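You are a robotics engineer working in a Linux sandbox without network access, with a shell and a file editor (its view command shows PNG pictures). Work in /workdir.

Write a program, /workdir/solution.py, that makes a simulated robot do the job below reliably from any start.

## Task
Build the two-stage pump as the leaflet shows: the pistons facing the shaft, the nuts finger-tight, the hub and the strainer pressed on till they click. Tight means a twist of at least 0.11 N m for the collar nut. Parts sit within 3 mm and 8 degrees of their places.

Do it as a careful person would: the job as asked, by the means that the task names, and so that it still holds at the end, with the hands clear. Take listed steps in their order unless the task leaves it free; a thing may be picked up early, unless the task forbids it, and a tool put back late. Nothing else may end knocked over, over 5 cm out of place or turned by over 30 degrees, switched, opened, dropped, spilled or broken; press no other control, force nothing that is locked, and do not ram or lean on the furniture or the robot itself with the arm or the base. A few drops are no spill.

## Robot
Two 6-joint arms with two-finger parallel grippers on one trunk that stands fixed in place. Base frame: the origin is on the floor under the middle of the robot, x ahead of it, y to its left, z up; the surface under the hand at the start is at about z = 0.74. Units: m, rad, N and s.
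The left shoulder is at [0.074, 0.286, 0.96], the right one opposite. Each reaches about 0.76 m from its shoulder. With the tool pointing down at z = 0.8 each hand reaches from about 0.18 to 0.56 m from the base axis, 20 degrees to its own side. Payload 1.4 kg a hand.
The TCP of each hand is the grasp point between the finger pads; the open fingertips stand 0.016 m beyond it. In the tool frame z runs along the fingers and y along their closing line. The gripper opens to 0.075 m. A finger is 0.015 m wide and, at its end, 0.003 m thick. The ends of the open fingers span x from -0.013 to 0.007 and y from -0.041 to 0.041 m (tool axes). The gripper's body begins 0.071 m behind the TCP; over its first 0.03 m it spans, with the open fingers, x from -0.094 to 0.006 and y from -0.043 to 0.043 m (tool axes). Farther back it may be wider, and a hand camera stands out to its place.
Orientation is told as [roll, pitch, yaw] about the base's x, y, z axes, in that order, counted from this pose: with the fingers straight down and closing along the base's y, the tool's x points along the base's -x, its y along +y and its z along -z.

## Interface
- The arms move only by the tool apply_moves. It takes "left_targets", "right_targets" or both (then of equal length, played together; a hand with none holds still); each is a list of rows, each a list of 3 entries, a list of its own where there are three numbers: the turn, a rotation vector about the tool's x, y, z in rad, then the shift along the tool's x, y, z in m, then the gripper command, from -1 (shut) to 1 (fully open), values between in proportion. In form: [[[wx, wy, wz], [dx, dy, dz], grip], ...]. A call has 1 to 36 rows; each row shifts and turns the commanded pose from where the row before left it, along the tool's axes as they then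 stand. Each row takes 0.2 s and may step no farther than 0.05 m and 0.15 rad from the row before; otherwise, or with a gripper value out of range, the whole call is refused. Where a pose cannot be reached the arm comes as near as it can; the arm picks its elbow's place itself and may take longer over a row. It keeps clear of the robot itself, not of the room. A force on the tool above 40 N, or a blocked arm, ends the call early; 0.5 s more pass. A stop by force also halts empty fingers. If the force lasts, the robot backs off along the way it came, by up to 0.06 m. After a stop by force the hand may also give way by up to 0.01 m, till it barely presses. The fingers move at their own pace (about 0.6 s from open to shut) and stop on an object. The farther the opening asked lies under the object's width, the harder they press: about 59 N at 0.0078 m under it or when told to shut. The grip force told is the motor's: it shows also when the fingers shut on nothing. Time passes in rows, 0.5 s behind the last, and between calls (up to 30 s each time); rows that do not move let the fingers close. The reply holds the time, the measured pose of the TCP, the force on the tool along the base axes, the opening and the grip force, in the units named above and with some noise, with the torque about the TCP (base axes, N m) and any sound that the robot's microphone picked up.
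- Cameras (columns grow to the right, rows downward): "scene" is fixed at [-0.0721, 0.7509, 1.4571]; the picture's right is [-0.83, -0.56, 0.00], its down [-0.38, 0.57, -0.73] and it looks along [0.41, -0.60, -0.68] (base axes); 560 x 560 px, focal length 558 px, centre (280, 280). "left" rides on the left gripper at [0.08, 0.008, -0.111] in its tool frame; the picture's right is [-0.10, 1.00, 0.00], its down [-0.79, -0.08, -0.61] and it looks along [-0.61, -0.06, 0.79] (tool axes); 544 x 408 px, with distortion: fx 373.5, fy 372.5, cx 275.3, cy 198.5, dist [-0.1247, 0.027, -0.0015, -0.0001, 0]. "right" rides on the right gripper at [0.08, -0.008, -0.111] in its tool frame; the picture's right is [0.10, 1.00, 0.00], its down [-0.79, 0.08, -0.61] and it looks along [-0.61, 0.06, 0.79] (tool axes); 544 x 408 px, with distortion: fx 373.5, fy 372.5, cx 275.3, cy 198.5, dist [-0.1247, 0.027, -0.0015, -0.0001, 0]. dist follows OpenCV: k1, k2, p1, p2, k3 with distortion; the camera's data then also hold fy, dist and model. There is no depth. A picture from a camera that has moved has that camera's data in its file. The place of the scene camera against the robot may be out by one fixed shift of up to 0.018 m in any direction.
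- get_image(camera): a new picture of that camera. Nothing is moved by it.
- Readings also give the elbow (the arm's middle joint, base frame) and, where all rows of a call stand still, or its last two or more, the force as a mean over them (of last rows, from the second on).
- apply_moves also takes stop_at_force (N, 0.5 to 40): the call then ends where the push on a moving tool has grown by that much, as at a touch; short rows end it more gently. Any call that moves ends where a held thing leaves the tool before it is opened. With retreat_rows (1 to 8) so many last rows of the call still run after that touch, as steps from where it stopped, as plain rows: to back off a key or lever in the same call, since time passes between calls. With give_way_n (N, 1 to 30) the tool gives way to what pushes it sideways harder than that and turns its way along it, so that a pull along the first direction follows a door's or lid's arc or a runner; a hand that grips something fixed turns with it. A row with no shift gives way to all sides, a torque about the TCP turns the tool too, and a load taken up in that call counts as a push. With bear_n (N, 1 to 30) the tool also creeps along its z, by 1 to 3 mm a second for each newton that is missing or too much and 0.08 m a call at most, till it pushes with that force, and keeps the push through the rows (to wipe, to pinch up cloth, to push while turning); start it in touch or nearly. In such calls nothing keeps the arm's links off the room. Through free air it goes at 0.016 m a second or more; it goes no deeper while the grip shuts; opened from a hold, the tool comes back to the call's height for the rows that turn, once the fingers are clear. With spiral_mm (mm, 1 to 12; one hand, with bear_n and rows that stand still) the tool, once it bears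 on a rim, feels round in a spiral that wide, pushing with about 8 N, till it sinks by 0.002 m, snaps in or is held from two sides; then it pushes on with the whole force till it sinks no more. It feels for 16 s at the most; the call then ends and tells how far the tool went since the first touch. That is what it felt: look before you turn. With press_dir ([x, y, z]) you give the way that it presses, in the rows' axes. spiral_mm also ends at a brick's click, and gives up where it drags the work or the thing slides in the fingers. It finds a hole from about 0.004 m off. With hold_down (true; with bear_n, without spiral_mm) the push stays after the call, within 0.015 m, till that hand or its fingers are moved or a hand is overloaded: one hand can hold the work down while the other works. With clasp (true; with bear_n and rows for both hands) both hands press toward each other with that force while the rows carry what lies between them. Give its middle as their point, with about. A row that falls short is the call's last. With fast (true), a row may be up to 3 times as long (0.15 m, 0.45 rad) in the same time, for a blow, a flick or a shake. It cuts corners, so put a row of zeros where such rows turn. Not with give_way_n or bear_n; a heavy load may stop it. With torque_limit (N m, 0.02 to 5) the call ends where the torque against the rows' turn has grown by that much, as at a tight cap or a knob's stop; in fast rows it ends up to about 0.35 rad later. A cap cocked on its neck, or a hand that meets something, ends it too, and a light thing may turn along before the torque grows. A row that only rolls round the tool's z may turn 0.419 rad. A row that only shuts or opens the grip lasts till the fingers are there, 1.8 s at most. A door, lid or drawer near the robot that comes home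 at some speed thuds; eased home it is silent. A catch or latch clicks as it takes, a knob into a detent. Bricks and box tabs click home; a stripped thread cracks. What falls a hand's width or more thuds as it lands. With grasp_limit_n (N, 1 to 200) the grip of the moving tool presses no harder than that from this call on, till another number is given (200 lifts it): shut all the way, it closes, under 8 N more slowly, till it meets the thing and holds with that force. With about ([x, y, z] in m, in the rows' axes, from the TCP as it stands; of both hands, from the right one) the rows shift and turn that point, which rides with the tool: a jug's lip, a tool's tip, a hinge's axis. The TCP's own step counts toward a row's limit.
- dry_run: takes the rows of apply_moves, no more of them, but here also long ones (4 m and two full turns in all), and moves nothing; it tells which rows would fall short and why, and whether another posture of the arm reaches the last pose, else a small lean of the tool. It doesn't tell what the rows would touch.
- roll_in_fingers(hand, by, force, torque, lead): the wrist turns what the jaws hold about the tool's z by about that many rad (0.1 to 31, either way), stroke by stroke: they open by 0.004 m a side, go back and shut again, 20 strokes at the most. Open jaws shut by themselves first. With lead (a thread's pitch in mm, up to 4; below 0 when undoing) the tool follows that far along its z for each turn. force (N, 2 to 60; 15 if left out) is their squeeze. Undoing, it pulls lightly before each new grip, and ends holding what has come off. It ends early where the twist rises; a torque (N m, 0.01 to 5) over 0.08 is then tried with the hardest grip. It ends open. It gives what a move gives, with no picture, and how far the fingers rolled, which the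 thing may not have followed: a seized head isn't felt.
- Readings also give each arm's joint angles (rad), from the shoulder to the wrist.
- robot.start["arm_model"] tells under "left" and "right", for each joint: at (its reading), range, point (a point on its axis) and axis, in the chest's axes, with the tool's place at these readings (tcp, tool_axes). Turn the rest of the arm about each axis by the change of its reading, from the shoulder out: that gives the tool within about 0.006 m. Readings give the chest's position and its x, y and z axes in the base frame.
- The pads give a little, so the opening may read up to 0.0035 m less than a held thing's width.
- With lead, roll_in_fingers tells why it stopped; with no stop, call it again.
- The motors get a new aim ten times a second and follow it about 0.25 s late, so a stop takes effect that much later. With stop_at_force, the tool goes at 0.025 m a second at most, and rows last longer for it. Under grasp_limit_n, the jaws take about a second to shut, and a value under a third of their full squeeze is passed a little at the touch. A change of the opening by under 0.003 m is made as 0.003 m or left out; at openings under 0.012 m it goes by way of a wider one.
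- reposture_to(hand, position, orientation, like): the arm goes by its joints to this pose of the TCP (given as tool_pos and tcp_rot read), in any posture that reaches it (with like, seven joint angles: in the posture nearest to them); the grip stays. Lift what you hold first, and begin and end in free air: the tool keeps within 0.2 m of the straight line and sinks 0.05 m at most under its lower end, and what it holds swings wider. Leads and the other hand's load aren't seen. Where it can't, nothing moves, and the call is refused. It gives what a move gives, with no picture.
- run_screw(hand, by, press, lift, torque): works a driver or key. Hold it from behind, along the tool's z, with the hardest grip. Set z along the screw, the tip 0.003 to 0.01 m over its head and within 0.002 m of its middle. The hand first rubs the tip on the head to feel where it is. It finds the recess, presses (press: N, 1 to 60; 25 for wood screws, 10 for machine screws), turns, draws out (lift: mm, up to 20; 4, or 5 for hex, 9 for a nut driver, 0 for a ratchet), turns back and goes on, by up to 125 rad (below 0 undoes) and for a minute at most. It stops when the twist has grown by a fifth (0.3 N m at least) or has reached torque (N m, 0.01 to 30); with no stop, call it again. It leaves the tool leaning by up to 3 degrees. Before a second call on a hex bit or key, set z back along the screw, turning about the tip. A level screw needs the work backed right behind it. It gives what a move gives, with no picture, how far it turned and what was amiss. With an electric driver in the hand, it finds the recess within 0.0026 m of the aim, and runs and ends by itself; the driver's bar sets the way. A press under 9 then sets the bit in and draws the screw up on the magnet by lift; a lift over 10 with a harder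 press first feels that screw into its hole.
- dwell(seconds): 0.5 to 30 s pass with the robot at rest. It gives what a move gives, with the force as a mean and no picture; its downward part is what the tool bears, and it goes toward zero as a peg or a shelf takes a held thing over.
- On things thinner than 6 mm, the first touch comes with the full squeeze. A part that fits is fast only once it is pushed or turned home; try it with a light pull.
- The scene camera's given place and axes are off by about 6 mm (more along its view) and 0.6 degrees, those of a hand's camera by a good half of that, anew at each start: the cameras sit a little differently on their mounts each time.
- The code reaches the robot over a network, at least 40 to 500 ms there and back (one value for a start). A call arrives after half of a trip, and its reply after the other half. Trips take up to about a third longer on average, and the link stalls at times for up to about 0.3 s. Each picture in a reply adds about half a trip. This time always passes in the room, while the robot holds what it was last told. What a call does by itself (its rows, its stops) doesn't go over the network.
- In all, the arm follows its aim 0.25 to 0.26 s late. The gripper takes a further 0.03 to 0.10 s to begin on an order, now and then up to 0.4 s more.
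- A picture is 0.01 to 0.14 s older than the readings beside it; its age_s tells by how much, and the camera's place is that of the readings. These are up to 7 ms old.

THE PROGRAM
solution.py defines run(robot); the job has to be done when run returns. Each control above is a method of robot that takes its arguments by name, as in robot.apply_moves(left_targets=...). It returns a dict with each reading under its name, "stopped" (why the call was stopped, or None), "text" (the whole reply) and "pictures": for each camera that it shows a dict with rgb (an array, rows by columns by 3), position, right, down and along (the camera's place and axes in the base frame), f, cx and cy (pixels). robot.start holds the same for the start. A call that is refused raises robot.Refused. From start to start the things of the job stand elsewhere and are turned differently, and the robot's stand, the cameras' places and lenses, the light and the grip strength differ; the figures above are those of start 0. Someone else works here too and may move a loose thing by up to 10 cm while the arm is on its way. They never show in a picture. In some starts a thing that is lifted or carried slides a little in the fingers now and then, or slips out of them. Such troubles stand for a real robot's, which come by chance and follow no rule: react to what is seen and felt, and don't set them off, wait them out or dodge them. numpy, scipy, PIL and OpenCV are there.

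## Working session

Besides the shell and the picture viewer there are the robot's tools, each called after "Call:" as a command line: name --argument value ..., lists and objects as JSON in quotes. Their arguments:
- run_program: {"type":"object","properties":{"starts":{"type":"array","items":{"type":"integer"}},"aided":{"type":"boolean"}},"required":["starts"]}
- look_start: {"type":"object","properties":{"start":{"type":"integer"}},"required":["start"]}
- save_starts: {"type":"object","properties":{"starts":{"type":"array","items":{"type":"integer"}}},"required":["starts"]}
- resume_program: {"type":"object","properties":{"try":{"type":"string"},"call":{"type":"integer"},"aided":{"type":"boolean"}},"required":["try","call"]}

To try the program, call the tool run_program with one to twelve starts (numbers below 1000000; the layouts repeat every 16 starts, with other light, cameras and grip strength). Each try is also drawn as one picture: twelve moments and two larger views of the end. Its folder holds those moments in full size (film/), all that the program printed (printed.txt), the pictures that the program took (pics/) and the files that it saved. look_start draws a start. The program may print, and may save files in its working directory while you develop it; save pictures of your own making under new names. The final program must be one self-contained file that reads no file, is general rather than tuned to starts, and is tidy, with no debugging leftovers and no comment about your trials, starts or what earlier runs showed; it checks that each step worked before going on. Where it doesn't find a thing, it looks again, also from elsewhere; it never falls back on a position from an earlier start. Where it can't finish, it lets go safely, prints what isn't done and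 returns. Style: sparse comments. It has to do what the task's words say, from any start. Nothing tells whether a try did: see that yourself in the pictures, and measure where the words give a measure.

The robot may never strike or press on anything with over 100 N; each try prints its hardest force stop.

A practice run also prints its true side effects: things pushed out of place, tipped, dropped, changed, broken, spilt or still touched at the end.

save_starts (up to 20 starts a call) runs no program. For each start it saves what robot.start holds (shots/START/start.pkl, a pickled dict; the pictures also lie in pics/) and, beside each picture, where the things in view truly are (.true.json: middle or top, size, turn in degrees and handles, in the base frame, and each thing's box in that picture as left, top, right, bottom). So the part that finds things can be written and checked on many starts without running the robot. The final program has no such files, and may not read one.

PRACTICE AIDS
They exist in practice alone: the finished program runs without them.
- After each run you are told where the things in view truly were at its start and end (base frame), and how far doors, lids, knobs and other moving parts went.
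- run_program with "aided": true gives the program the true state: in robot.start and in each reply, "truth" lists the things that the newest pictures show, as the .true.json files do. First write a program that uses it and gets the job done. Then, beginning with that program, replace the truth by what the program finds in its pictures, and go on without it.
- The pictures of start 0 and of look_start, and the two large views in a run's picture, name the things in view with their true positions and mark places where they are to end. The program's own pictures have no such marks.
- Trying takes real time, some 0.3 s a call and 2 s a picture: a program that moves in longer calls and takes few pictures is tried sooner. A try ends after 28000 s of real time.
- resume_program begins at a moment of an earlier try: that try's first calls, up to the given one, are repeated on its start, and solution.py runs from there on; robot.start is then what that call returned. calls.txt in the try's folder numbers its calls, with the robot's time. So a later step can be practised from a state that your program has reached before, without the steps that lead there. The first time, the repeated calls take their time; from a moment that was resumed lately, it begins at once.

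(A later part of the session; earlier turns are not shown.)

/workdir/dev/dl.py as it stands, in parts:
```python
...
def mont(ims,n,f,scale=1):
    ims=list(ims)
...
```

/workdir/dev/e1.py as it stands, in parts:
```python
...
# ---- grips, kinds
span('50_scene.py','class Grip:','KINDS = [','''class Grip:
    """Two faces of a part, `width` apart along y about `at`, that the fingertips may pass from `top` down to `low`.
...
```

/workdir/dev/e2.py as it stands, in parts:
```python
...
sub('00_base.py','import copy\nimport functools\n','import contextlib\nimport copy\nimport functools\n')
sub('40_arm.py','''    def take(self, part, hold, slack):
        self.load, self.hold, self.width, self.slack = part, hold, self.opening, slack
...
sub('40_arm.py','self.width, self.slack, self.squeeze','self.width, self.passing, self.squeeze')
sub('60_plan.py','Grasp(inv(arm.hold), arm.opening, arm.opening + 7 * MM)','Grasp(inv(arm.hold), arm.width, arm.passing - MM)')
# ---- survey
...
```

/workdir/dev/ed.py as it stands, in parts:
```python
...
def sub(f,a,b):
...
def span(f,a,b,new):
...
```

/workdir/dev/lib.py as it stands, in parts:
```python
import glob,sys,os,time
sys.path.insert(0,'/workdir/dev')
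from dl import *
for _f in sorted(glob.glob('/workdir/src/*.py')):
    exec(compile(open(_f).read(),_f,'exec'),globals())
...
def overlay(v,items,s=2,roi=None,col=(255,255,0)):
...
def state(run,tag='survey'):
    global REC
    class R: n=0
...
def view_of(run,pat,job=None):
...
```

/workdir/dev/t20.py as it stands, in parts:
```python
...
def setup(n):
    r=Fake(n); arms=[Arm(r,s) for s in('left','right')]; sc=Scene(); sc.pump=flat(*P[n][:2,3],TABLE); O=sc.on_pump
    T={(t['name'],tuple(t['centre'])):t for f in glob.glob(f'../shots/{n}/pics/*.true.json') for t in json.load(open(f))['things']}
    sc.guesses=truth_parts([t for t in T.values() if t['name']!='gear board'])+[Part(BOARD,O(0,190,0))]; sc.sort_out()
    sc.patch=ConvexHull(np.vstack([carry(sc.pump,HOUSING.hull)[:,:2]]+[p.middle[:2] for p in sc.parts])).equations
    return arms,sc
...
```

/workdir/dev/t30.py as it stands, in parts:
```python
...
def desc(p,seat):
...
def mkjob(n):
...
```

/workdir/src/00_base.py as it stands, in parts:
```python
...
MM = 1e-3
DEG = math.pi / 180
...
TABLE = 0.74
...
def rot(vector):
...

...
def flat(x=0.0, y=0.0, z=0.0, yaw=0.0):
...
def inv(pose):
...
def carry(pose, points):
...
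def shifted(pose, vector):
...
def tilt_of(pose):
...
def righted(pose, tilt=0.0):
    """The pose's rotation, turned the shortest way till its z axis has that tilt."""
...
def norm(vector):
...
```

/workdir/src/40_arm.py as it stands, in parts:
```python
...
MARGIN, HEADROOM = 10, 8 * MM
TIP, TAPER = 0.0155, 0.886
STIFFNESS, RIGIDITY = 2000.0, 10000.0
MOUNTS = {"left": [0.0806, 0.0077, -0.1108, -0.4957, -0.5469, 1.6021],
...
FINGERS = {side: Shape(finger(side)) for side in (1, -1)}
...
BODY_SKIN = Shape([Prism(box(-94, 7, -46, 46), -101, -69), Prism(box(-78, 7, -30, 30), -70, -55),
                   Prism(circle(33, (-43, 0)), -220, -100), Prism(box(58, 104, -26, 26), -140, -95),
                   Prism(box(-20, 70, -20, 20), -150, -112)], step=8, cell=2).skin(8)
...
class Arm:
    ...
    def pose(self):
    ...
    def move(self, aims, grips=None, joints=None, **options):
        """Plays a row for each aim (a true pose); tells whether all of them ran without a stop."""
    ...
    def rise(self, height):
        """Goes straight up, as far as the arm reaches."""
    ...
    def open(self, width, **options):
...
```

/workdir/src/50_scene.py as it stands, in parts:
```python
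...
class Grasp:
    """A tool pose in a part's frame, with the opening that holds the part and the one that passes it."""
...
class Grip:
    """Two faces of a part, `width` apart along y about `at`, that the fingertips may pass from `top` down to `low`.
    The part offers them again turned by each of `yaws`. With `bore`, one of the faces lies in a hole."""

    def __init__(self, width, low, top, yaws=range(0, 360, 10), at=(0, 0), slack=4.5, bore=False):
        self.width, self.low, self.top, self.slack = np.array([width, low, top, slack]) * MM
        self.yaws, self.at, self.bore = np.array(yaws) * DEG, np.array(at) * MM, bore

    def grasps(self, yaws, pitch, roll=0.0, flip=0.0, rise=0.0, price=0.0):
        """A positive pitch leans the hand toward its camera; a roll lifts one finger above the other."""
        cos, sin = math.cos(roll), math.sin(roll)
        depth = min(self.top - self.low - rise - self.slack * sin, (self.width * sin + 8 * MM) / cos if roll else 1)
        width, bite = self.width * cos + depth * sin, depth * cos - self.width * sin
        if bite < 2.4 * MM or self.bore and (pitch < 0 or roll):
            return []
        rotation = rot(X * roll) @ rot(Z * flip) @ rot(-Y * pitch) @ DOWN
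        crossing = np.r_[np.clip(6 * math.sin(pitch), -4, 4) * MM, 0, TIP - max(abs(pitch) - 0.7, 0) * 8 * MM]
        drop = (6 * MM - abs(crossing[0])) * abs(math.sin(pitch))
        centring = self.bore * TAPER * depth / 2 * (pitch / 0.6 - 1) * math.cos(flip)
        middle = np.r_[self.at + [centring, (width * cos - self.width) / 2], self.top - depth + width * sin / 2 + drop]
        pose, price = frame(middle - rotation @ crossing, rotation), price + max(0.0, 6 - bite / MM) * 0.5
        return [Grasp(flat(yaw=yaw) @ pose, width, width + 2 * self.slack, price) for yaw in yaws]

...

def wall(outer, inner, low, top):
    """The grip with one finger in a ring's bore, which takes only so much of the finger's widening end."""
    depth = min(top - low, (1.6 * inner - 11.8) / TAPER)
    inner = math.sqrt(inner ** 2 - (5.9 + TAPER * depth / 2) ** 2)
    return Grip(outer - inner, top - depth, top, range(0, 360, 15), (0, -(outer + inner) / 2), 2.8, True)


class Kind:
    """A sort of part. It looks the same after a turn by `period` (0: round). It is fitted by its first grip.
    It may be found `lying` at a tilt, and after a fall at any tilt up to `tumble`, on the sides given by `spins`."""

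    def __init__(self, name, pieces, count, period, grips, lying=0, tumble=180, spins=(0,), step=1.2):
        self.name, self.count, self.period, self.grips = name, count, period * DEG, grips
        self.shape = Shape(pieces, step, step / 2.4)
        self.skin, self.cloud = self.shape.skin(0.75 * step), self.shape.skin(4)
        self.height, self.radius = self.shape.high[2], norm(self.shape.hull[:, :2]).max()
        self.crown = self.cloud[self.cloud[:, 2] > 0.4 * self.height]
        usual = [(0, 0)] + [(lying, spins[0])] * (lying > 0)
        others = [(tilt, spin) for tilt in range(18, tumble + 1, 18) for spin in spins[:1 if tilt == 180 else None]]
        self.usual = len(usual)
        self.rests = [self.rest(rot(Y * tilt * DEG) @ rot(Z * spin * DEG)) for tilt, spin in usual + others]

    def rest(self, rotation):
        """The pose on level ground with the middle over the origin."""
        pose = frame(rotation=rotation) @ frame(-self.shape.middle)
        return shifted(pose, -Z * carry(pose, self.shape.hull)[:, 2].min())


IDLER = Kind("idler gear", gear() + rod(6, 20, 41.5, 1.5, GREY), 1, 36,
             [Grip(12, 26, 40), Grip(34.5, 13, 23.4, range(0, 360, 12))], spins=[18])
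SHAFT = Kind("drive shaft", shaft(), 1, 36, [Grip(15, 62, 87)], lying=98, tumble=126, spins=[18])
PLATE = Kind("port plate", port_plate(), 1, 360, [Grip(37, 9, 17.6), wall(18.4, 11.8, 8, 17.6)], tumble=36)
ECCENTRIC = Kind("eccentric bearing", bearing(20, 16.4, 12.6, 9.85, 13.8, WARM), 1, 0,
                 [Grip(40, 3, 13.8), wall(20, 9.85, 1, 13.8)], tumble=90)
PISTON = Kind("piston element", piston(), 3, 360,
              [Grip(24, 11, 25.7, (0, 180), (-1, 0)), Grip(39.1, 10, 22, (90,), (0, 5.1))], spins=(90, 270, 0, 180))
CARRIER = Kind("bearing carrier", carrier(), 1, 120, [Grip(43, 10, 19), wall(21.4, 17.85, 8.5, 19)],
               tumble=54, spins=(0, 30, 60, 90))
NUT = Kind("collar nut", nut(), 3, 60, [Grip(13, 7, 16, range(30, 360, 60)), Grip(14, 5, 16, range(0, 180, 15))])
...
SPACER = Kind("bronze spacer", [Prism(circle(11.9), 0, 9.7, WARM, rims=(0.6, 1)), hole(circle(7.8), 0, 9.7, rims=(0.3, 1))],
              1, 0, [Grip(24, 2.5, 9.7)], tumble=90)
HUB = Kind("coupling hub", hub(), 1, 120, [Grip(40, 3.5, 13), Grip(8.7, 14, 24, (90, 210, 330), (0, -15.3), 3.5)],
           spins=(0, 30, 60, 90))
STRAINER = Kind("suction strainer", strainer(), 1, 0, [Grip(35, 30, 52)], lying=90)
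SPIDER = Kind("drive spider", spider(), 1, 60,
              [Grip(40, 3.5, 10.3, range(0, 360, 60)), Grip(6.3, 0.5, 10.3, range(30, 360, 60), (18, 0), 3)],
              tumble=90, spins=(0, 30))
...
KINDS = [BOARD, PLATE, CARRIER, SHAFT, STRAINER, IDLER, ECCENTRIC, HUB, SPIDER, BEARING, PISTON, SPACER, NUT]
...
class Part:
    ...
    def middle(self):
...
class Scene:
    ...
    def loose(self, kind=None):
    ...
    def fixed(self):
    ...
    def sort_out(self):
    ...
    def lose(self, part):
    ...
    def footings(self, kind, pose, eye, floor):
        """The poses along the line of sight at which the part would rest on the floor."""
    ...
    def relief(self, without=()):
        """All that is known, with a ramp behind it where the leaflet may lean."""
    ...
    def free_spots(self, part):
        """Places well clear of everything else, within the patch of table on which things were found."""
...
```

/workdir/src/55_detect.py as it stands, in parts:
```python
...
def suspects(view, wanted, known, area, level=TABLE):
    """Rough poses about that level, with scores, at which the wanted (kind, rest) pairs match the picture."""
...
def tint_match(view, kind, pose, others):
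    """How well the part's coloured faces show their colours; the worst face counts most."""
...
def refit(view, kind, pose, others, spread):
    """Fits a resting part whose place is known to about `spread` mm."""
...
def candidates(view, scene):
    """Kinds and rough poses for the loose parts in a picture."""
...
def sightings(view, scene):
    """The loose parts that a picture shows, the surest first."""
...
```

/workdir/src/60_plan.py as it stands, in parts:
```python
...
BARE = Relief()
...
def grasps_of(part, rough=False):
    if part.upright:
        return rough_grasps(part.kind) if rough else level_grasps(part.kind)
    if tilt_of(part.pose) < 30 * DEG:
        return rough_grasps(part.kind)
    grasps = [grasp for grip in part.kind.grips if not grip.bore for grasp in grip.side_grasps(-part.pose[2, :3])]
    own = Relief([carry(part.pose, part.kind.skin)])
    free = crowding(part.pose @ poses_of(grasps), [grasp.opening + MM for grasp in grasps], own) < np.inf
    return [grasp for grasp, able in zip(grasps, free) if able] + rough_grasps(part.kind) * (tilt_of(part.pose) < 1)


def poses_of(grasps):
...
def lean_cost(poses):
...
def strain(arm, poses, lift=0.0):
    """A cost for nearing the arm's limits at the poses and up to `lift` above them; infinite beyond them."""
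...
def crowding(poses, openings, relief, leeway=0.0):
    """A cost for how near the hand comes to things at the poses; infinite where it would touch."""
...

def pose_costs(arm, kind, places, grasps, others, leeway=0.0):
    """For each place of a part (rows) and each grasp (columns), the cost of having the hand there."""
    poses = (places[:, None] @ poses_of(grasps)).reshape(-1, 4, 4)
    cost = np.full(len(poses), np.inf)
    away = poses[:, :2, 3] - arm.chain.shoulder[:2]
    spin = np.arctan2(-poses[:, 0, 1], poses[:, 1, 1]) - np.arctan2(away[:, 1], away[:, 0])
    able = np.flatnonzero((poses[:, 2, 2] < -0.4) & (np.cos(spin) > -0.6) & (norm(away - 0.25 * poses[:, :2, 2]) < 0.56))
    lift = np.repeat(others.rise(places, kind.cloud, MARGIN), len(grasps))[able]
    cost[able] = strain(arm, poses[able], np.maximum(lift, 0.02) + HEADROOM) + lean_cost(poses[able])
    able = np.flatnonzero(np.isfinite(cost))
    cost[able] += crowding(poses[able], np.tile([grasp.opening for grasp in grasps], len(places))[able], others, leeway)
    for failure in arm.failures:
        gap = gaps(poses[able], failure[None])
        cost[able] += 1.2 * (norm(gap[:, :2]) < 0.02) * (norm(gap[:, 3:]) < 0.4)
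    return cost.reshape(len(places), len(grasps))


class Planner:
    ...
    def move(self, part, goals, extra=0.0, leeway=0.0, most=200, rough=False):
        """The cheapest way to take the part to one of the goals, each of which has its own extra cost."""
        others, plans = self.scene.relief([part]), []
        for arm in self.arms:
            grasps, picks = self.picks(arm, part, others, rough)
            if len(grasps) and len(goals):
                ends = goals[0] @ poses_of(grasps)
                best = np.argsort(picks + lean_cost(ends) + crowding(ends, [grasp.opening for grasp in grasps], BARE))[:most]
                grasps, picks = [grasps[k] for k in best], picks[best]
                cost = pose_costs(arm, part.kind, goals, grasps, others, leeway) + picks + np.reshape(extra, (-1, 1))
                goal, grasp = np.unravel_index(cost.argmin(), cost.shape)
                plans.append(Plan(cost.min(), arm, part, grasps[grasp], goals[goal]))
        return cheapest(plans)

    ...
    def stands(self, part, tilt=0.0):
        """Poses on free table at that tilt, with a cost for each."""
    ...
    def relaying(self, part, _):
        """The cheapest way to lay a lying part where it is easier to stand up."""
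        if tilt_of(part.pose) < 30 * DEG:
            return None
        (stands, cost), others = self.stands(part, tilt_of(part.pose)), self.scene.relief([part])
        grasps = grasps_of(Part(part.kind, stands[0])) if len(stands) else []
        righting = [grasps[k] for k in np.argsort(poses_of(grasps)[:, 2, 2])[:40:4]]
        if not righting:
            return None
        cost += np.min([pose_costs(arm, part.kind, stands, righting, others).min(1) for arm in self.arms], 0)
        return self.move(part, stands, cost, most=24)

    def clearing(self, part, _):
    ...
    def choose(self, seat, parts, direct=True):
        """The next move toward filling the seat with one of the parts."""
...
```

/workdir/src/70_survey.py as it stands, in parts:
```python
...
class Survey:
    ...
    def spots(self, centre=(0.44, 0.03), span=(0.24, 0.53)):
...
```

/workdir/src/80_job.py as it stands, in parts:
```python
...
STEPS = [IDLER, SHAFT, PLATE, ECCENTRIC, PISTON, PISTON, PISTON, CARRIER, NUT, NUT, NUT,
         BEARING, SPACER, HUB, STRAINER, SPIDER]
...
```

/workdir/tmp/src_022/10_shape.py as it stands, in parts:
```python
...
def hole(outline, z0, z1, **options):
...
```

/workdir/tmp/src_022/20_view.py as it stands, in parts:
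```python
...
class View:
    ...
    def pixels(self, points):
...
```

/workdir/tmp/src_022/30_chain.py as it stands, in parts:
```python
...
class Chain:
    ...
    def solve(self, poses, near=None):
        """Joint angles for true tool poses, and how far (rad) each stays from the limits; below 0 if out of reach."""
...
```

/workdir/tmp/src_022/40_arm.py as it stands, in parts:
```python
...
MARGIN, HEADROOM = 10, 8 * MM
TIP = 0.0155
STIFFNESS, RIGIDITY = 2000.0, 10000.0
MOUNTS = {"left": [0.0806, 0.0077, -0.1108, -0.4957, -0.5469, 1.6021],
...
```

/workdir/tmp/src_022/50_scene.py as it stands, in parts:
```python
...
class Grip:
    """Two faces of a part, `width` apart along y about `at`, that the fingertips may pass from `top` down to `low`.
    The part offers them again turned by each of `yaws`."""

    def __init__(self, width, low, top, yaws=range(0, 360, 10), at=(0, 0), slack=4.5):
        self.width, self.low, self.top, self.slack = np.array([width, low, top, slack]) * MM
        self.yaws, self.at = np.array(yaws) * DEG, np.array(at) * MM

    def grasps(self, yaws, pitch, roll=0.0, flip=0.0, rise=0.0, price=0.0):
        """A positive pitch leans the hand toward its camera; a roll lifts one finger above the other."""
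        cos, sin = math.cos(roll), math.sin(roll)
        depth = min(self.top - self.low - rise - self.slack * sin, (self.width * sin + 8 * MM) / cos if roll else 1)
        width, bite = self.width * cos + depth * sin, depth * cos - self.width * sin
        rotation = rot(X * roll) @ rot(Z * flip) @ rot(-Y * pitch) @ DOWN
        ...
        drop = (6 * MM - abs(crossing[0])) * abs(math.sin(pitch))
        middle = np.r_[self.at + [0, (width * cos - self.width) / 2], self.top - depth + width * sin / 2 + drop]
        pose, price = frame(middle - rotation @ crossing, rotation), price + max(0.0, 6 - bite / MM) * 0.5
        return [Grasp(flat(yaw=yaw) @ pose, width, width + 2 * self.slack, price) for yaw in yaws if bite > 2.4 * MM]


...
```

```bash
cd /workdir/dev && cat fake.py | head -30; mkdir -p ../tmp/old && cp lib.py fake.py t20.py t30.py dl.py ../tmp/old/ && sed -i "s#/workdir/src/#/workdir/tmp/src_022/#; s#sys.path.insert(0,'/workdir/dev')##" ../tmp/old/lib.py && sed -i "s#'\.\./shots#'/workdir/shots#" ../tmp/old/t20.py && cd ../tmp/old && (python t30.py 8 9 11 > a.txt 2>&1 & python t30.py 12 15 6 > b.txt 2>&1; wait; cat a.txt b.txt)
```

```text
from lib import *

class Fake:
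    class Refused(Exception): pass
    def __init__(s,n):
        s.start=pickle.load(open(f'/workdir/shots/{n}/start.pkl','rb')); s.r={k:v for k,v in s.start.items()}
        s.ch={h:Chain(s.start,h) for h in('left','right')}; s.T={h:read_pose(s.start,h) for h in s.ch}; s.rows=0; s.calls=0
    def apply_moves(s,left_targets=None,right_targets=None,**k):
        h='left' if left_targets else 'right'; q=np.array(s.r[h+'_joint angles'])[JOINTS]; s.calls+=1
        for w,d,g in left_targets or right_targets:
            assert norm(np.array(w))<=.15 and norm(np.array(d))<=.05 and -1<=g<=1
            s.T[h]=s.T[h]@twist(np.r_[d,w]); j,room=s.ch[h].solve(s.T[h],q); q=j[0]; s.rows+=1
            if room[0]<-.1: print('fake: short',room,q)
        s.r=dict(s.r); s.r[h+'_tool_pos']=s.T[h][:3,3].tolist(); s.r[h+'_tcp_rot']=Rotation.from_matrix(s.T[h][:3,:3]@DOWN).as_euler('xyz').tolist()
        s.r[h+'_joint angles']=np.insert(q,2,0).tolist(); s.r[h+'_opening']=(g+1)/2*.075
        return s.r
    def get_image(s,camera):
        p=dict(s.start['pictures'][camera]); T=s.T[camera]@twist(np.array(MOUNTS[camera])); p.update(position=T[:3,3],right=T[:3,0],down=T[:3,1],along=T[:3,2])
        return dict(pictures={camera:p})
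if __name__=='__main__':
    for n in range(16):
        r=Fake(n); job=Job(r); sv=job.survey
        for a in job.arms: sv.park(a,sv.blanket)
        print(n,r.rows)
8 19s EARLY collar nut 8.5l26w14>, bea 7.2l-13/20w15>0.4l14, car 7.1l0/-27w8>0.4l14, nut 2.6r0>0.5l7, bea 3.4r20>0.4l14, spa 3.1r0>0.7l14, spi 5.5l40
9 14s ele 2.5r0>0.1l0, nut 6.1r26w14>0.4l7, str 8.9l-36>0.1l7
11 10s sha 8.5r32>0.1l7, spi 3.0r-12
12 16s gea 8.1r-12/-27w16>0.4r14, sha 13.6l8~98>10.5l-40>0.9r20, bea 4.3r0w12>0.9r20, ele NONE, ele 3.2r26
15 17s gea 4.7l40, sha 14.1r0~98>8.9r36>0.4r7, ele 3.1r0>0.9r14, nut 6.3r-14w14>0.8r14
6 12s ele 4.0r0>1.7l26, ele 3.1r0>0.7l14, nut 3.8r32, str 8.9l36>0.1l7, spi 3.3r32
```

```bash
cd /workdir/dev && cat > t34.py <<'E'
from t30 import *
n=int(sys.argv[1]); kind=globals()[sys.argv[2]]; j=mkjob(n); sc,pl=j.scene,j.planner
for k in STEPS[:STEPS.index(kind)]:
    seat=j.seat(k); p=sc.loose(k)[0]; p.pose=seat.goals[0]; p.fitted=True; sc.sort_out()
for p in sc.loose(kind):
  print(p.middle,'rel',carry(inv(sc.pump),p.middle)*1e3,'tilt',tilt_of(p.pose)/DEG,[(q.kind.name,((q.middle-p.middle)*1e3).round()) for q in sc.loose() if q is not p and norm(q.middle-p.middle)<.1])
  o=sc.relief([p]); gs=grasps_of(p,True); P=p.pose@poses_of(gs); op=np.array([g.opening for g in gs])
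  for a in j.arms:
    r0=a.chain.solve(P)[1]>0; lift=max(o.rise(p.pose[None],p.kind.cloud,MARGIN)[0],.02)+HEADROOM
    r1=np.isfinite(strain(a,P,lift)); b=o.rise(P,BODY_SKIN,6)<-.004; c=np.isfinite(crowding(P,op,o))
    print(a.side,'d %.3f'%norm(p.middle[:2]-a.chain.shoulder[:2]),len(gs),'reach',r0.sum(),'lift %.0f'%(lift*1e3),r1.sum(),'body',(r0&b).sum(),'crowd',(r0&c).sum(),'all',(r1&c).sum())
E
python t34.py 8 ECCENTRIC; ls ../shots/8/pics
```

```text
[0.67 0.09 0.75] rel [154.19 -67.65   6.9 ] tilt 0.0 [('collar nut', array([-69., -10.,   1.]))]
left d 0.645 876 reach 40 lift 28 40 body 0 crowd 0 all 0
right d 0.720 876 reach 2 lift 28 2 body 0 crowd 0 all 0
000_left.json
000_left.png
000_left.true.json
000_right.json
000_right.png
000_right.true.json
000_scene.json
000_scene.png
000_scene.true.json
```

View /workdir/shots/8/pics/000_scene.png

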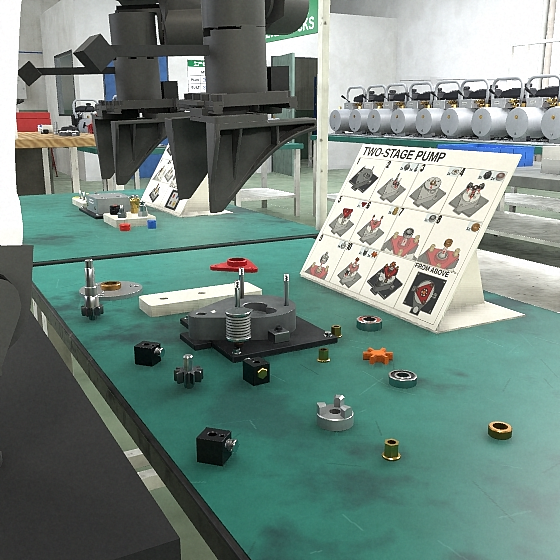

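```bash
cd /workdir/dev && cat > e3.py <<'E'
from ed import *
sub('50_scene.py','''    The part offers them again turned by each of `yaws`. With `bore`, one of the faces lies in a hole."""

    def __init__(self, width, low, top, yaws=range(0, 360, 10), at=(0, 0), slack=4.5, bore=False):
        self.width, self.low, self.top, self.slack = np.array([width, low, top, slack]) * MM
        self.yaws, self.at, self.bore = np.array(yaws) * DEG, np.array(at) * MM, bore
''','''    The part offers them again turned by each of `yaws`."""

    def __init__(self, width, low, top, yaws=range(0, 360, 10), at=(0, 0), slack=4.5):
        self.width, self.low, self.top, self.slack = np.array([width, low, top, slack]) * MM
        self.yaws, self.at = np.array(yaws) * DEG, np.array(at) * MM
''')
sub('50_scene.py','''        if bite < 2.4 * MM or self.bore and (pitch < 0 or roll):
            return []
''','')
sub('50_scene.py','''        centring = self.bore * TAPER * depth / 2 * (pitch / 0.6 - 1) * math.cos(flip)
        middle = np.r_[self.at + [centring, ''','''        middle = np.r_[self.at + [0, ''')
sub('50_scene.py','''width + 2 * self.slack, price) for yaw in yaws]''','''width + 2 * self.slack, price) for yaw in yaws if bite > 2.4 * MM]''')
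span('50_scene.py','def wall(','class Kind:','''class Wall(Grip):
    """The grip with one finger in a ring's bore, which takes only so much of the finger's widening end."""

    def __init__(self, outer, bore, low, top):
        inner, self.bore = math.sqrt(bore ** 2 - 7 ** 2), bore * MM
        super().__init__(outer - inner, low, top, range(0, 360, 15), (0, -(outer + inner) / 2), 2.8)

    def grasps(self, yaws, pitch, roll=0.0, flip=0.0, rise=0.0, price=0.0):
        side = round(math.cos(flip))
        for more in np.arange(12) * MM:
            for grasp in super().grasps([0], pitch, roll, flip, rise + more, price):
                end = carry(grasp.pose, FINGERS[side].points + Y * side * grasp.opening / 2 + Z * MM)
                end = end[end[:, 2] < self.top + MM, :2]
                centring = -X * (end[:, 0].max() + end[:, 0].min()) / 2
                if norm(end + centring[:2]).max() < self.bore - 1.2 * MM and np.ptp(end[:, 0]) < 1.65 * self.bore:
                    return [Grasp(flat(yaw=yaw) @ shifted(grasp.pose, centring), grasp.width, grasp.opening, grasp.price)
                            for yaw in yaws]
        return []

    def side_grasps(self, down):
        return []


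''')
import re
s=open('/workdir/src/50_scene.py').read(); open('/workdir/src/50_scene.py','w').write(s.replace(' wall(',' Wall('))
sub('40_arm.py','TIP, TAPER = 0.0155, 0.886\n','TIP = 0.0155\n')
sub('60_plan.py','for grip in part.kind.grips if not grip.bore for','for grip in part.kind.grips for')
sub('60_plan.py','''def pose_costs(''','''def bare_costs(place, grasps):
    """The cost of each grasp for a part at that place on an empty table, whatever the arm."""
    poses = place @ poses_of(grasps)
    return lean_cost(poses) + crowding(poses, [grasp.opening for grasp in grasps], BARE) + 99 * (poses[:, 2, 2] > -0.4)


def pose_costs(''')
sub('60_plan.py','''                ends = goals[0] @ poses_of(grasps)
                best = np.argsort(picks + lean_cost(ends) + crowding(ends, [grasp.opening for grasp in grasps], BARE))[:most]
''','''                best = np.argsort(picks + bare_costs(goals[0], grasps))[:most]
''')
span('60_plan.py','        if tilt_of(part.pose) < 30 * DEG:\n            return None\n','        return self.move(part, stands, cost, most=24)','''        (stands, cost), others = self.stands(part, tilt_of(part.pose)), self.scene.relief([part])
        if tilt_of(part.pose) < 30 * DEG or len(stands) == 0:
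            return None
        grasps = grasps_of(Part(part.kind, stands[0]))
        effort = bare_costs(stands[0], grasps) + bare_costs(flat(z=TABLE), grasps) + [grasp.price for grasp in grasps]
        righting = [grasps[k] for k in np.argsort(effort)[:24]]
        cost += np.min([pose_costs(arm, part.kind, stands, righting, others).min(1) for arm in self.arms], 0)
''')
E
python e3.py && cat > t35.py <<'E'
from lib import *
for k in (ECCENTRIC,PLATE,CARRIER):
    g=k.grips[1]
    for roll in (0,12,20,27,33):
        print(k.name,roll,[(p,f,)+tuple('d%.1f w%.1f p%.1f'%((g.top-carry(x.pose,FINGERS[round(math.cos(f*math.pi))].points+Y*round(math.cos(f*math.pi))*x.opening/2+Z*MM)[:,2].min())*1e3,x.width*1e3,x.price) for x in g.grasps([0],p*DEG,roll*DEG,f*math.pi)) for p in (0,14,26,-14) for f in (0,)])
E
python t35.py; (python t30.py 8 9 11 > ../tmp/a.txt 2>&1 & python t30.py 12 15 6 > ../tmp/b.txt 2>&1; wait; cat ../tmp/a.txt ../tmp/b.txt)
```

```text
eccentric bearing 0 [(0, 0, 'd3.8 w13.1 p1.1'), (14, 0, 'd5.8 w13.1 p0.1'), (26, 0, 'd6.9 w13.1 p0.0'), (-14, 0)]
eccentric bearing 12 [(0, 0, 'd3.7 w14.3 p0.8'), (14, 0, 'd6.4 w14.9 p0.0'), (26, 0, 'd7.1 w15.1 p0.0'), (-14, 0)]
eccentric bearing 20 [(0, 0, 'd3.5 w15.6 p0.6'), (14, 0, 'd5.1 w16.3 p0.0'), (26, 0, 'd5.0 w16.3 p0.0'), (-14, 0, 'd2.3 w15.3 p1.1')]
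eccentric bearing 27 [(0, 0, 'd2.6 w16.9 p0.8'), (14, 0, 'd2.4 w16.9 p0.8'), (26, 0, 'd2.2 w16.9 p0.8'), (-14, 0, 'd2.2 w16.9 p0.8')]
eccentric bearing 33 [(0, 0), (14, 0), (26, 0), (-14, 0)]
port plate 0 [(0, 0, 'd4.6 w8.9 p0.7'), (14, 0, 'd7.6 w8.9 p0.0'), (26, 0, 'd8.7 w8.9 p0.0'), (-14, 0, 'd2.5 w8.9 p1.7')]
port plate 12 [(0, 0, 'd4.3 w10.2 p0.5'), (14, 0, 'd6.1 w10.6 p0.0'), (26, 0, 'd6.1 w10.6 p0.0'), (-14, 0, 'd3.1 w10.0 p1.0')]
port plate 20 [(0, 0, 'd3.8 w11.3 p0.5'), (14, 0, 'd3.6 w11.3 p0.5'), (26, 0, 'd3.6 w11.3 p0.5'), (-14, 0, 'd2.6 w11.0 p0.9')]
port plate 27 [(0, 0, 'd1.7 w11.7 p1.3'), (14, 0, 'd1.5 w11.7 p1.3'), (26, 0, 'd1.4 w11.7 p1.3'), (-14, 0, 'd1.4 w11.7 p1.3')]
port plate 33 [(0, 0), (14, 0), (26, 0), (-14, 0)]
bearing carrier 0 [(0, 0, 'd7.5 w5.0 p0.0'), (14, 0, 'd10.5 w5.0 p0.0'), (26, 0, 'd10.6 w5.0 p0.0'), (-14, 0, 'd4.4 w5.0 p0.8')]
bearing carrier 12 [(0, 0, 'd7.2 w6.8 p0.0'), (14, 0, 'd7.1 w6.8 p0.0'), (26, 0, 'd7.1 w6.8 p0.0'), (-14, 0, 'd4.8 w6.3 p0.1')]
bearing carrier 20 [(0, 0, 'd5.9 w7.9 p0.0'), (14, 0, 'd5.7 w7.9 p0.0'), (26, 0, 'd5.6 w7.9 p0.0'), (-14, 0, 'd5.5 w7.9 p0.0')]
bearing carrier 27 [(0, 0, 'd4.0 w8.6 p0.0'), (14, 0, 'd3.8 w8.6 p0.0'), (26, 0, 'd3.7 w8.6 p0.0'), (-14, 0, 'd3.7 w8.6 p0.0')]
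bearing carrier 33 [(0, 0, 'd2.5 w9.1 p0.6'), (14, 0, 'd2.2 w9.1 p0.6'), (26, 0, 'd2.1 w9.1 p0.6'), (-14, 0, 'd2.1 w9.1 p0.6')]
8 22s EARLY eccentric bearing 6.9l24/-20w16>, EARLY collar nut 8.8l26w14>, car 6.7l0/-27w8>0.4l14, nut 2.6r0>0.5l7, bea 3.4r20>0.4l14, spa 3.1r0>0.7l14, spi 5.5l40
9 15s ele 2.5r0>0.1l0, nut 6.1r26w14>0.4l7, str 9.4r39/10>0.1l7
11 12s sha 9.6r34>0.1l7, spi 3.0r-12
12 20s gea 8.1r-12/-27w16>0.4r14, sha 18.4l4~90>8.9r34>0.9r20, bea 4.6r14w13>0.9r20, ele 3.8r-24, ele 3.8r29
15 18s gea 4.7l40, sha 19.3r4~98>9.7l34>0.4r14, ele 3.1r0>0.9r14, nut 6.3r-14w14>0.8r14
6 14s ele 3.8r0>1.6l25, ele 3.1r0>0.7l14, nut 3.7r33, str 9.1l40>0.1l7, spi 3.4r33
```

```bash
cd /workdir/dev && cat > t36.py <<'E'
from t30 import *
CASES=[(IDLER,40,18),(IDLER,90,18),(IDLER,123,18),(SHAFT,98,18),(STRAINER,90,0),(STRAINER,180,0),(NUT,99,0),(NUT,180,0),(PISTON,90,90),(PISTON,180,0),(PISTON,90,0),(HUB,180,0),(HUB,90,0),(ECCENTRIC,20,0),(SPACER,90,0),(CARRIER,20,0),(SPIDER,25,0)]
SIDE={NUT:99,IDLER:40}
rng=np.random.default_rng(int(sys.argv[1]))
for kind,tilt,spin in CASES[int(sys.argv[2])::2]:
    j=mkjob(int(sys.argv[1])); sc,pl=j.scene,j.planner; t=time.time()
    q=sc.loose(kind)[0]; spots,room=sc.free_spots(q); s=spots[rng.integers(len(spots))]
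    q.pose=flat(*s,TABLE,rng.uniform(0,6.28))@kind.rest(rot(Y*tilt*DEG)@rot(Z*spin*DEG)); sc.sort_out(); seat=j.seat(kind); out=''
    for _ in range(5):
        try: p=pl.choose(seat,[q])
        except Trouble: out+=' NONE'; break
        out+=' '+desc(p,seat); tl=tilt_of(p.goal)/DEG; p.part.pose=p.goal
        if p.final: break
        if tl>3 and abs(tl-tilt)>3:
            to=0 if tl<33 else (40 if tl<65 and kind is IDLER else SIDE.get(kind,90)); tilt=to
            p.part.pose=flat(*p.part.middle[:2],TABLE)@kind.rest(righted(p.goal,to*DEG))
        sc.sort_out()
    print(kind.name,tilt,spin,s.round(2),out,'%.0fs'%(time.time()-t),flush=True)
E
(python t36.py 14 0 > ../tmp/a.txt 2>&1 & python t36.py 14 1 > ../tmp/b.txt 2>&1; wait; cat ../tmp/a.txt ../tmp/b.txt)
```

```text
idler gear 40 18 [0.28 0.22]  3.4l15/8> 0.0l0 4s
idler gear 40 18 [ 0.48 -0.2 ]  12.7r28/-5w34~53> 2.5l1/-40> 0.0l0 7s
suction strainer 90 0 [ 0.36 -0.16]  8.1r34> 0.0l0 4s
collar nut 0 0 [ 0.5  -0.26]  12.7r28w14~28> 1.7r20 2s
piston element 0 90 [ 0.28 -0.02]  12.3r28w39~20> 2.9r0> 0.1l7 3s
piston element 90 0 [ 0.46 -0.1 ]  9.9l46> 0.8l7 1s
coupling hub 0 0 [ 0.46 -0.16]  12.2r-44~20> 1.1r20 5s
bronze spacer 0 0 [ 0.42 -0.16]  18.2r4~90> 13.2r-32~20> 0.9r20 9s
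drive spider 25 0 [ 0.26 -0.04]  3.2r1/21> 0.1l7 1s
idler gear 0 18 [0.28 0.22]  13.0l28/-6w34~19> 0.0l0 5s
Traceback (most recent call last):
  File "/workdir/dev/t36.py", line 8, in <module>
    q.pose=flat(*s,TABLE,rng.uniform(0,6.28))@kind.rest(rot(Y*tilt*DEG)@rot(Z*spin*DEG)); sc.sort_out(); seat=j.seat(kind); out=''
                                                                                                              ~~~~~~^^^^^^
  File "/workdir/src/80_job.py", line 35, in seat
    mesh = 18 * DEG - yaw_of(inv(self.scene.pump) @ fitted(IDLER)[0].pose)
                                                    ~~~~~~~~~~~~~^^^
IndexError: list index out of range
```

```bash
cd /workdir && tail -25 runs/022_start6/log.txt | cut -c1-170; ls runs/022_start6/v | tail -8; ls runs/022_start6/*.pkl runs/022_start12/*.pkl; ls runs/022_start12/v | grep stock | tail -22 | tr '\n' ' '
```

```text
 369 the left arm can't reach there
 369 views 23 0.0541 0.1
 369 the left arm can't reach there
 369 the left arm can't reach there
 369 the left arm can't reach there
 369 the left arm can't reach there
 369 the left arm can't reach there
 369 the left arm can't reach there
 369 the left arm can't reach there
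 369 the left arm can't reach there
 369 the left arm can't reach there
 369 the left arm can't reach there
 369 the left arm can't reach there
 369 the left arm can't reach there
 369 the left arm can't reach there
 369 the left arm can't reach there
 369 the left arm can't reach there
 369 the left arm can't reach there
 369 the left arm can't reach there
 369 the left arm can't reach there
 369 the left arm can't reach there
 369 the left arm can't reach there
 369 the left arm can't reach there
 369 the left arm can't reach there
 369 the left arm can't reach there
0353_0115_fitted.pkl
0355_0116_stock.pkl
0355_0117_part.pkl
0357_0118_stock.pkl
0359_0119_part.pkl
0366_0120_held.pkl
0369_0121_stock.pkl
0369_0122_part.pkl
runs/022_start12/state_1.pkl
runs/022_start12/state_2.pkl
runs/022_start12/state_3.pkl
runs/022_start12/state_cal.pkl
runs/022_start12/state_survey.pkl
runs/022_start6/state_1.pkl
runs/022_start6/state_2.pkl
runs/022_start6/state_3.pkl
runs/022_start6/state_4.pkl
runs/022_start6/state_5.pkl
runs/022_start6/state_6.pkl
runs/022_start6/state_7.pkl
runs/022_start6/state_cal.pkl
runs/022_start6/state_survey.pkl
0393_0156_stock.pkl 0395_0157_stock.pkl 0397_0158_stock.pkl 0399_0159_stock.pkl 0401_0160_stock.pkl 0403_0161_stock.pkl 0405_0162_stock.pkl 0407_0163_stock.pkl 0409_0164_stock.pkl 0411_0166_stock.pkl 0413_0167_stock.pkl 0416_0168_stock.pkl 0418_0169_stock.pkl 0420_0171_stock.pkl 0422_0172_stock.pkl 0424_0173_stock.pkl 0426_0174_stock.pkl 0428_0175_stock.pkl 0430_0177_stock.pkl 0432_0179_stock.pkl 0434_0181_stock.pkl 0436_0183_stock.pkl 
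```

```bash
cd /workdir/dev && sed -i 's/^    q=sc.loose(kind)\[0\]; spots/    if kind is SHAFT: i=sc.loose(IDLER)[0]; i.pose=j.seat(IDLER).goals[0]; i.fitted=True\n    q=sc.loose(kind)[0]; spots/' t36.py && python t36.py 14 1 > ../tmp/b.txt 2>&1 &
cd /workdir/dev && cat > t37.py <<'E'
from lib import *
run,tag,kinds=sys.argv[1:4]; ims=[]
for pat in sys.argv[4:]:
    j=state(run,tag); sc=j.scene
    for k in kinds.split(','):
        kind=globals()[k]
        for p in sc.loose(kind)[:1]: sc.lose(p)
        sc.astray.add(kind)
    v=view_of(run,pat+'*',j); t=time.time(); c=list(candidates(v,sc)); t1=time.time(); S=sightings(v,sc)
    print(pat,'cands',len(c),'%.1fs %.1fs'%(t1-t,time.time()-t1),[(p.kind.name.split()[-1],round(float(p.belief),1),'t%.0f'%(tilt_of(p.pose)/DEG),(p.middle*1e3).round().tolist()) for p in S if p.kind in sc.astray or not any(norm(p.middle-o.middle)<.015 and o.kind is p.kind for o in sc.parts)],flush=True)
    ims.append(overlay(v,[p.solid for p in S],1.5 if 0 else 1))
mont(ims,2,'/workdir/tmp/v.png')
E
python t37.py 022_start6 7 CARRIER 0369_0121 0369_0122; wait; cat ../tmp/b.txt
```

```text
0369_0121 cands 10 18.9s 2.6s [('carrier', 1.1, 't15', [615.0, 290.0, 764.0])]
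0369_0122 cands 10 0.9s 2.6s [('carrier', 1.1, 't15', [615.0, 290.0, 764.0])]
idler gear 0 18 [0.28 0.22]  13.0l28/-6w34~19> 0.0l0 4s
drive shaft 98 18 [ 0.48 -0.24]  9.8r34> 0.1l0 3s
suction strainer 90 0 [ 0.36 -0.16]  11.4r-20~110> 18.8r4~90> 8.9l40> 0.0l0 16s
collar nut 0 0 [ 0.5  -0.26]  14.1r28w14~109> 12.1r-38~28> 1.7r20 5s
piston element 0 0 [ 0.28 -0.02]  12.5r-32w39~110> 14.5r-20w39~20> 3.1r-24 2s
coupling hub 0 0 [ 0.46 -0.24]  11.7r-38~110> 13.8r-26~19> 1.1r20 12s
eccentric bearing 20 0 [ 0.46 -0.2 ]  2.7r0/20> 0.0l0 2s
bearing carrier 20 0 [0.44 0.4 ]  2.9l1/-15> 0.0l0 1s
```

View /workdir/tmp/v.png

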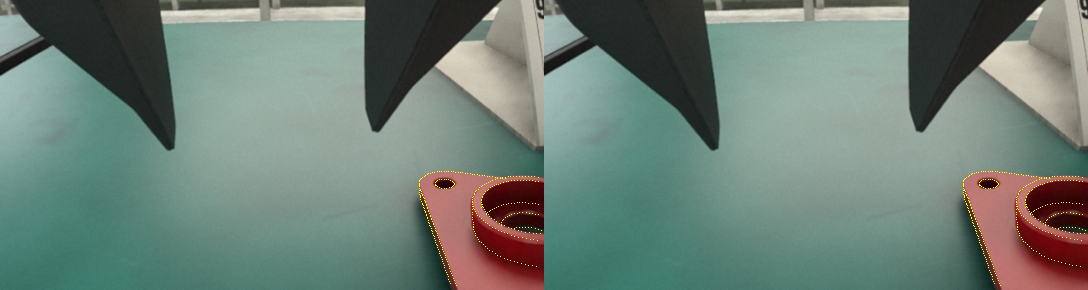

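```bash
cd /workdir/dev && ls ../runs/022_start12/v | grep stock | head -16 | tr '\n' ' '; echo; (for k in PISTON NUT SPACER; do echo $k; python t37.py 022_start12 survey $k 0062*stock 0393*stock 0397*stock 0401*stock 0405*stock 0409*stock 0416*stock 2>&1 | tail -7; done > ../tmp/a.txt &  for k in HUB IDLER SHAFT; do echo $k; python t37.py 022_start11 survey $k 0097*stock 0099*stock 0129*stock 0135*stock 0167*stock 2>&1 | tail -5; done > ../tmp/b.txt; wait; cat ../tmp/a.txt ../tmp/b.txt | cut -c1-230)
```

```text
0052_0009_stock.pkl 0054_0010_stock.pkl 0056_0011_stock.pkl 0058_0012_stock.pkl 0060_0013_stock.pkl 0063_0014_stock.pkl 0065_0015_stock.pkl 0067_0016_stock.pkl 0069_0017_stock.pkl 0072_0018_stock.pkl 0074_0019_stock.pkl 0076_0020_stock.pkl 0078_0021_stock.pkl 0080_0022_stock.pkl 0082_0023_stock.pkl 0084_0025_stock.pkl 
PISTON
Traceback (most recent call last):
  File "/workdir/dev/t37.py", line 9, in <module>
    v=view_of(run,pat+'*',j); t=time.time(); c=list(candidates(v,sc)); t1=time.time(); S=sightings(v,sc)
  File "/workdir/dev/lib.py", line 40, in view_of
    f=sorted(glob.glob(glob.glob('/workdir/runs/%s*'%run)[0]+'/v/%s'%pat))[0]; v=pickle.load(open(f,'rb'))
      ~~~~~~~~~~~~~~~~~~~~~~~~~~~~~~~~~~~~~~~~~~~~~~~~~~~~~~~~~~~~~~~~~~~~^^^
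IndexError: list index out of range
NUT
Traceback (most recent call last):
  File "/workdir/dev/t37.py", line 9, in <module>
    v=view_of(run,pat+'*',j); t=time.time(); c=list(candidates(v,sc)); t1=time.time(); S=sightings(v,sc)
  File "/workdir/dev/lib.py", line 40, in view_of
    f=sorted(glob.glob(glob.glob('/workdir/runs/%s*'%run)[0]+'/v/%s'%pat))[0]; v=pickle.load(open(f,'rb'))
      ~~~~~~~~~~~~~~~~~~~~~~~~~~~~~~~~~~~~~~~~~~~~~~~~~~~~~~~~~~~~~~~~~~~~^^^
IndexError: list index out of range
SPACER
Traceback (most recent call last):
  File "/workdir/dev/t37.py", line 9, in <module>
    v=view_of(run,pat+'*',j); t=time.time(); c=list(candidates(v,sc)); t1=time.time(); S=sightings(v,sc)
  File "/workdir/dev/lib.py", line 40, in view_of
    f=sorted(glob.glob(glob.glob('/workdir/runs/%s*'%run)[0]+'/v/%s'%pat))[0]; v=pickle.load(open(f,'rb'))
      ~~~~~~~~~~~~~~~~~~~~~~~~~~~~~~~~~~~~~~~~~~~~~~~~~~~~~~~~~~~~~~~~~~~~^^^
IndexError: list index out of range
HUB
0097*stock cands 10 16.3s 2.2s [('hub', 1.5, 't0', [398.0, -289.0, 753.0])]
0099*stock cands 15 4.6s 3.7s [('hub', 1.2, 't0', [398.0, -289.0, 753.0])]
0129*stock cands 5 1.7s 2.0s []
0135*stock cands 10 2.6s 3.0s [('hub', 1.2, 't0', [398.0, -292.0, 753.0])]
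0167*stock cands 26 7.4s 1.5s []
IDLER
0097*stock cands 6 5.3s 1.0s []
0099*stock cands 15 2.2s 2.2s [('gear', 0.3, 't89', [296.0, -148.0, 757.0])]
0129*stock cands 5 0.8s 1.0s []
0135*stock cands 6 1.6s 1.2s []
0167*stock cands 23 4.7s 1.2s []
SHAFT
0097*stock cands 12 8.6s 2.5s [('shaft', 0.4, 't98', [447.0, -183.0, 757.0])]
0099*stock cands 17 3.7s 3.4s [('shaft', 0.4, 't97', [449.0, -179.0, 753.0])]
0129*stock cands 6 1.0s 1.6s [('shaft', 0.6, 't98', [448.0, -179.0, 753.0])]
0135*stock cands 6 1.4s 1.5s []
0167*stock cands 16 5.6s 1.8s []
```

```bash
cd /workdir/dev && cat > t38.py <<'E'
from lib import *
ims=[]
for run,ns in (('022_start11',(97,99,129,135,167)),('022_start12',(182,184))):
  j=state(run); sc=j.scene
  for n in ns:
    v=view_of(run,'%04d*'%n,j); best=None
    S=suspects(v,[(k,r) for k in KINDS for r in range(k.usual)],sc.fixed(),sc.in_reach)
    for s,k,r,rough in S:
        if k is SHAFT and r==1:
            for pl in sc.footings(k,rough,v.pose[:3,3],sc.floor):
                f=refit(v,k,pl,sc.fixed(),2); p=f.move@pl
                print(n,'s %.2f q %.2f w %.2f n %d tint %.2f'%(s,f.quality,f.weakest,f.count,tint_match(v,k,p,sc.fixed())),carry(p,k.shape.middle)*1e3,'%.0f'%(tilt_of(p)/DEG))
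                if not best or f.quality>best[0]: best=(f.quality,p)
    if best: ims.append(overlay(v,[(SHAFT.shape,best[1])],2.4,(v.pixels(carry(best[1],SHAFT.shape.middle)),80)))
mont(ims,4,'/workdir/tmp/v.png')
E
python t38.py
```

```text
97 s 0.48 q 0.36 w 0.34 n 400 tint 0.92 [ 449.27 -178.97  753.26] 98
99 s 0.45 q 0.39 w 0.35 n 363 tint 0.84 [ 449.48 -178.91  753.43] 97
99 s 0.45 q 0.25 w 0.08 n 343 tint 1.00 [ 646.79 -110.25  752.06] 101
99 s 0.39 q 0.30 w 0.23 n 333 tint 0.95 [ 447.42 -161.74  753.67] 110
129 s 0.41 q 0.41 w 0.36 n 419 tint 0.90 [ 447.54 -178.98  753.04] 98
182 s 0.39 q 0.19 w 0.15 n 362 tint 1.00 [504.32 135.17 771.52] 101
182 s 0.38 q 0.19 w 0.15 n 260 tint 1.00 [498.47 165.05 770.09] 103
184 s 0.41 q 0.42 w 0.39 n 293 tint 1.00 [498.73 150.97 770.27] 91
```

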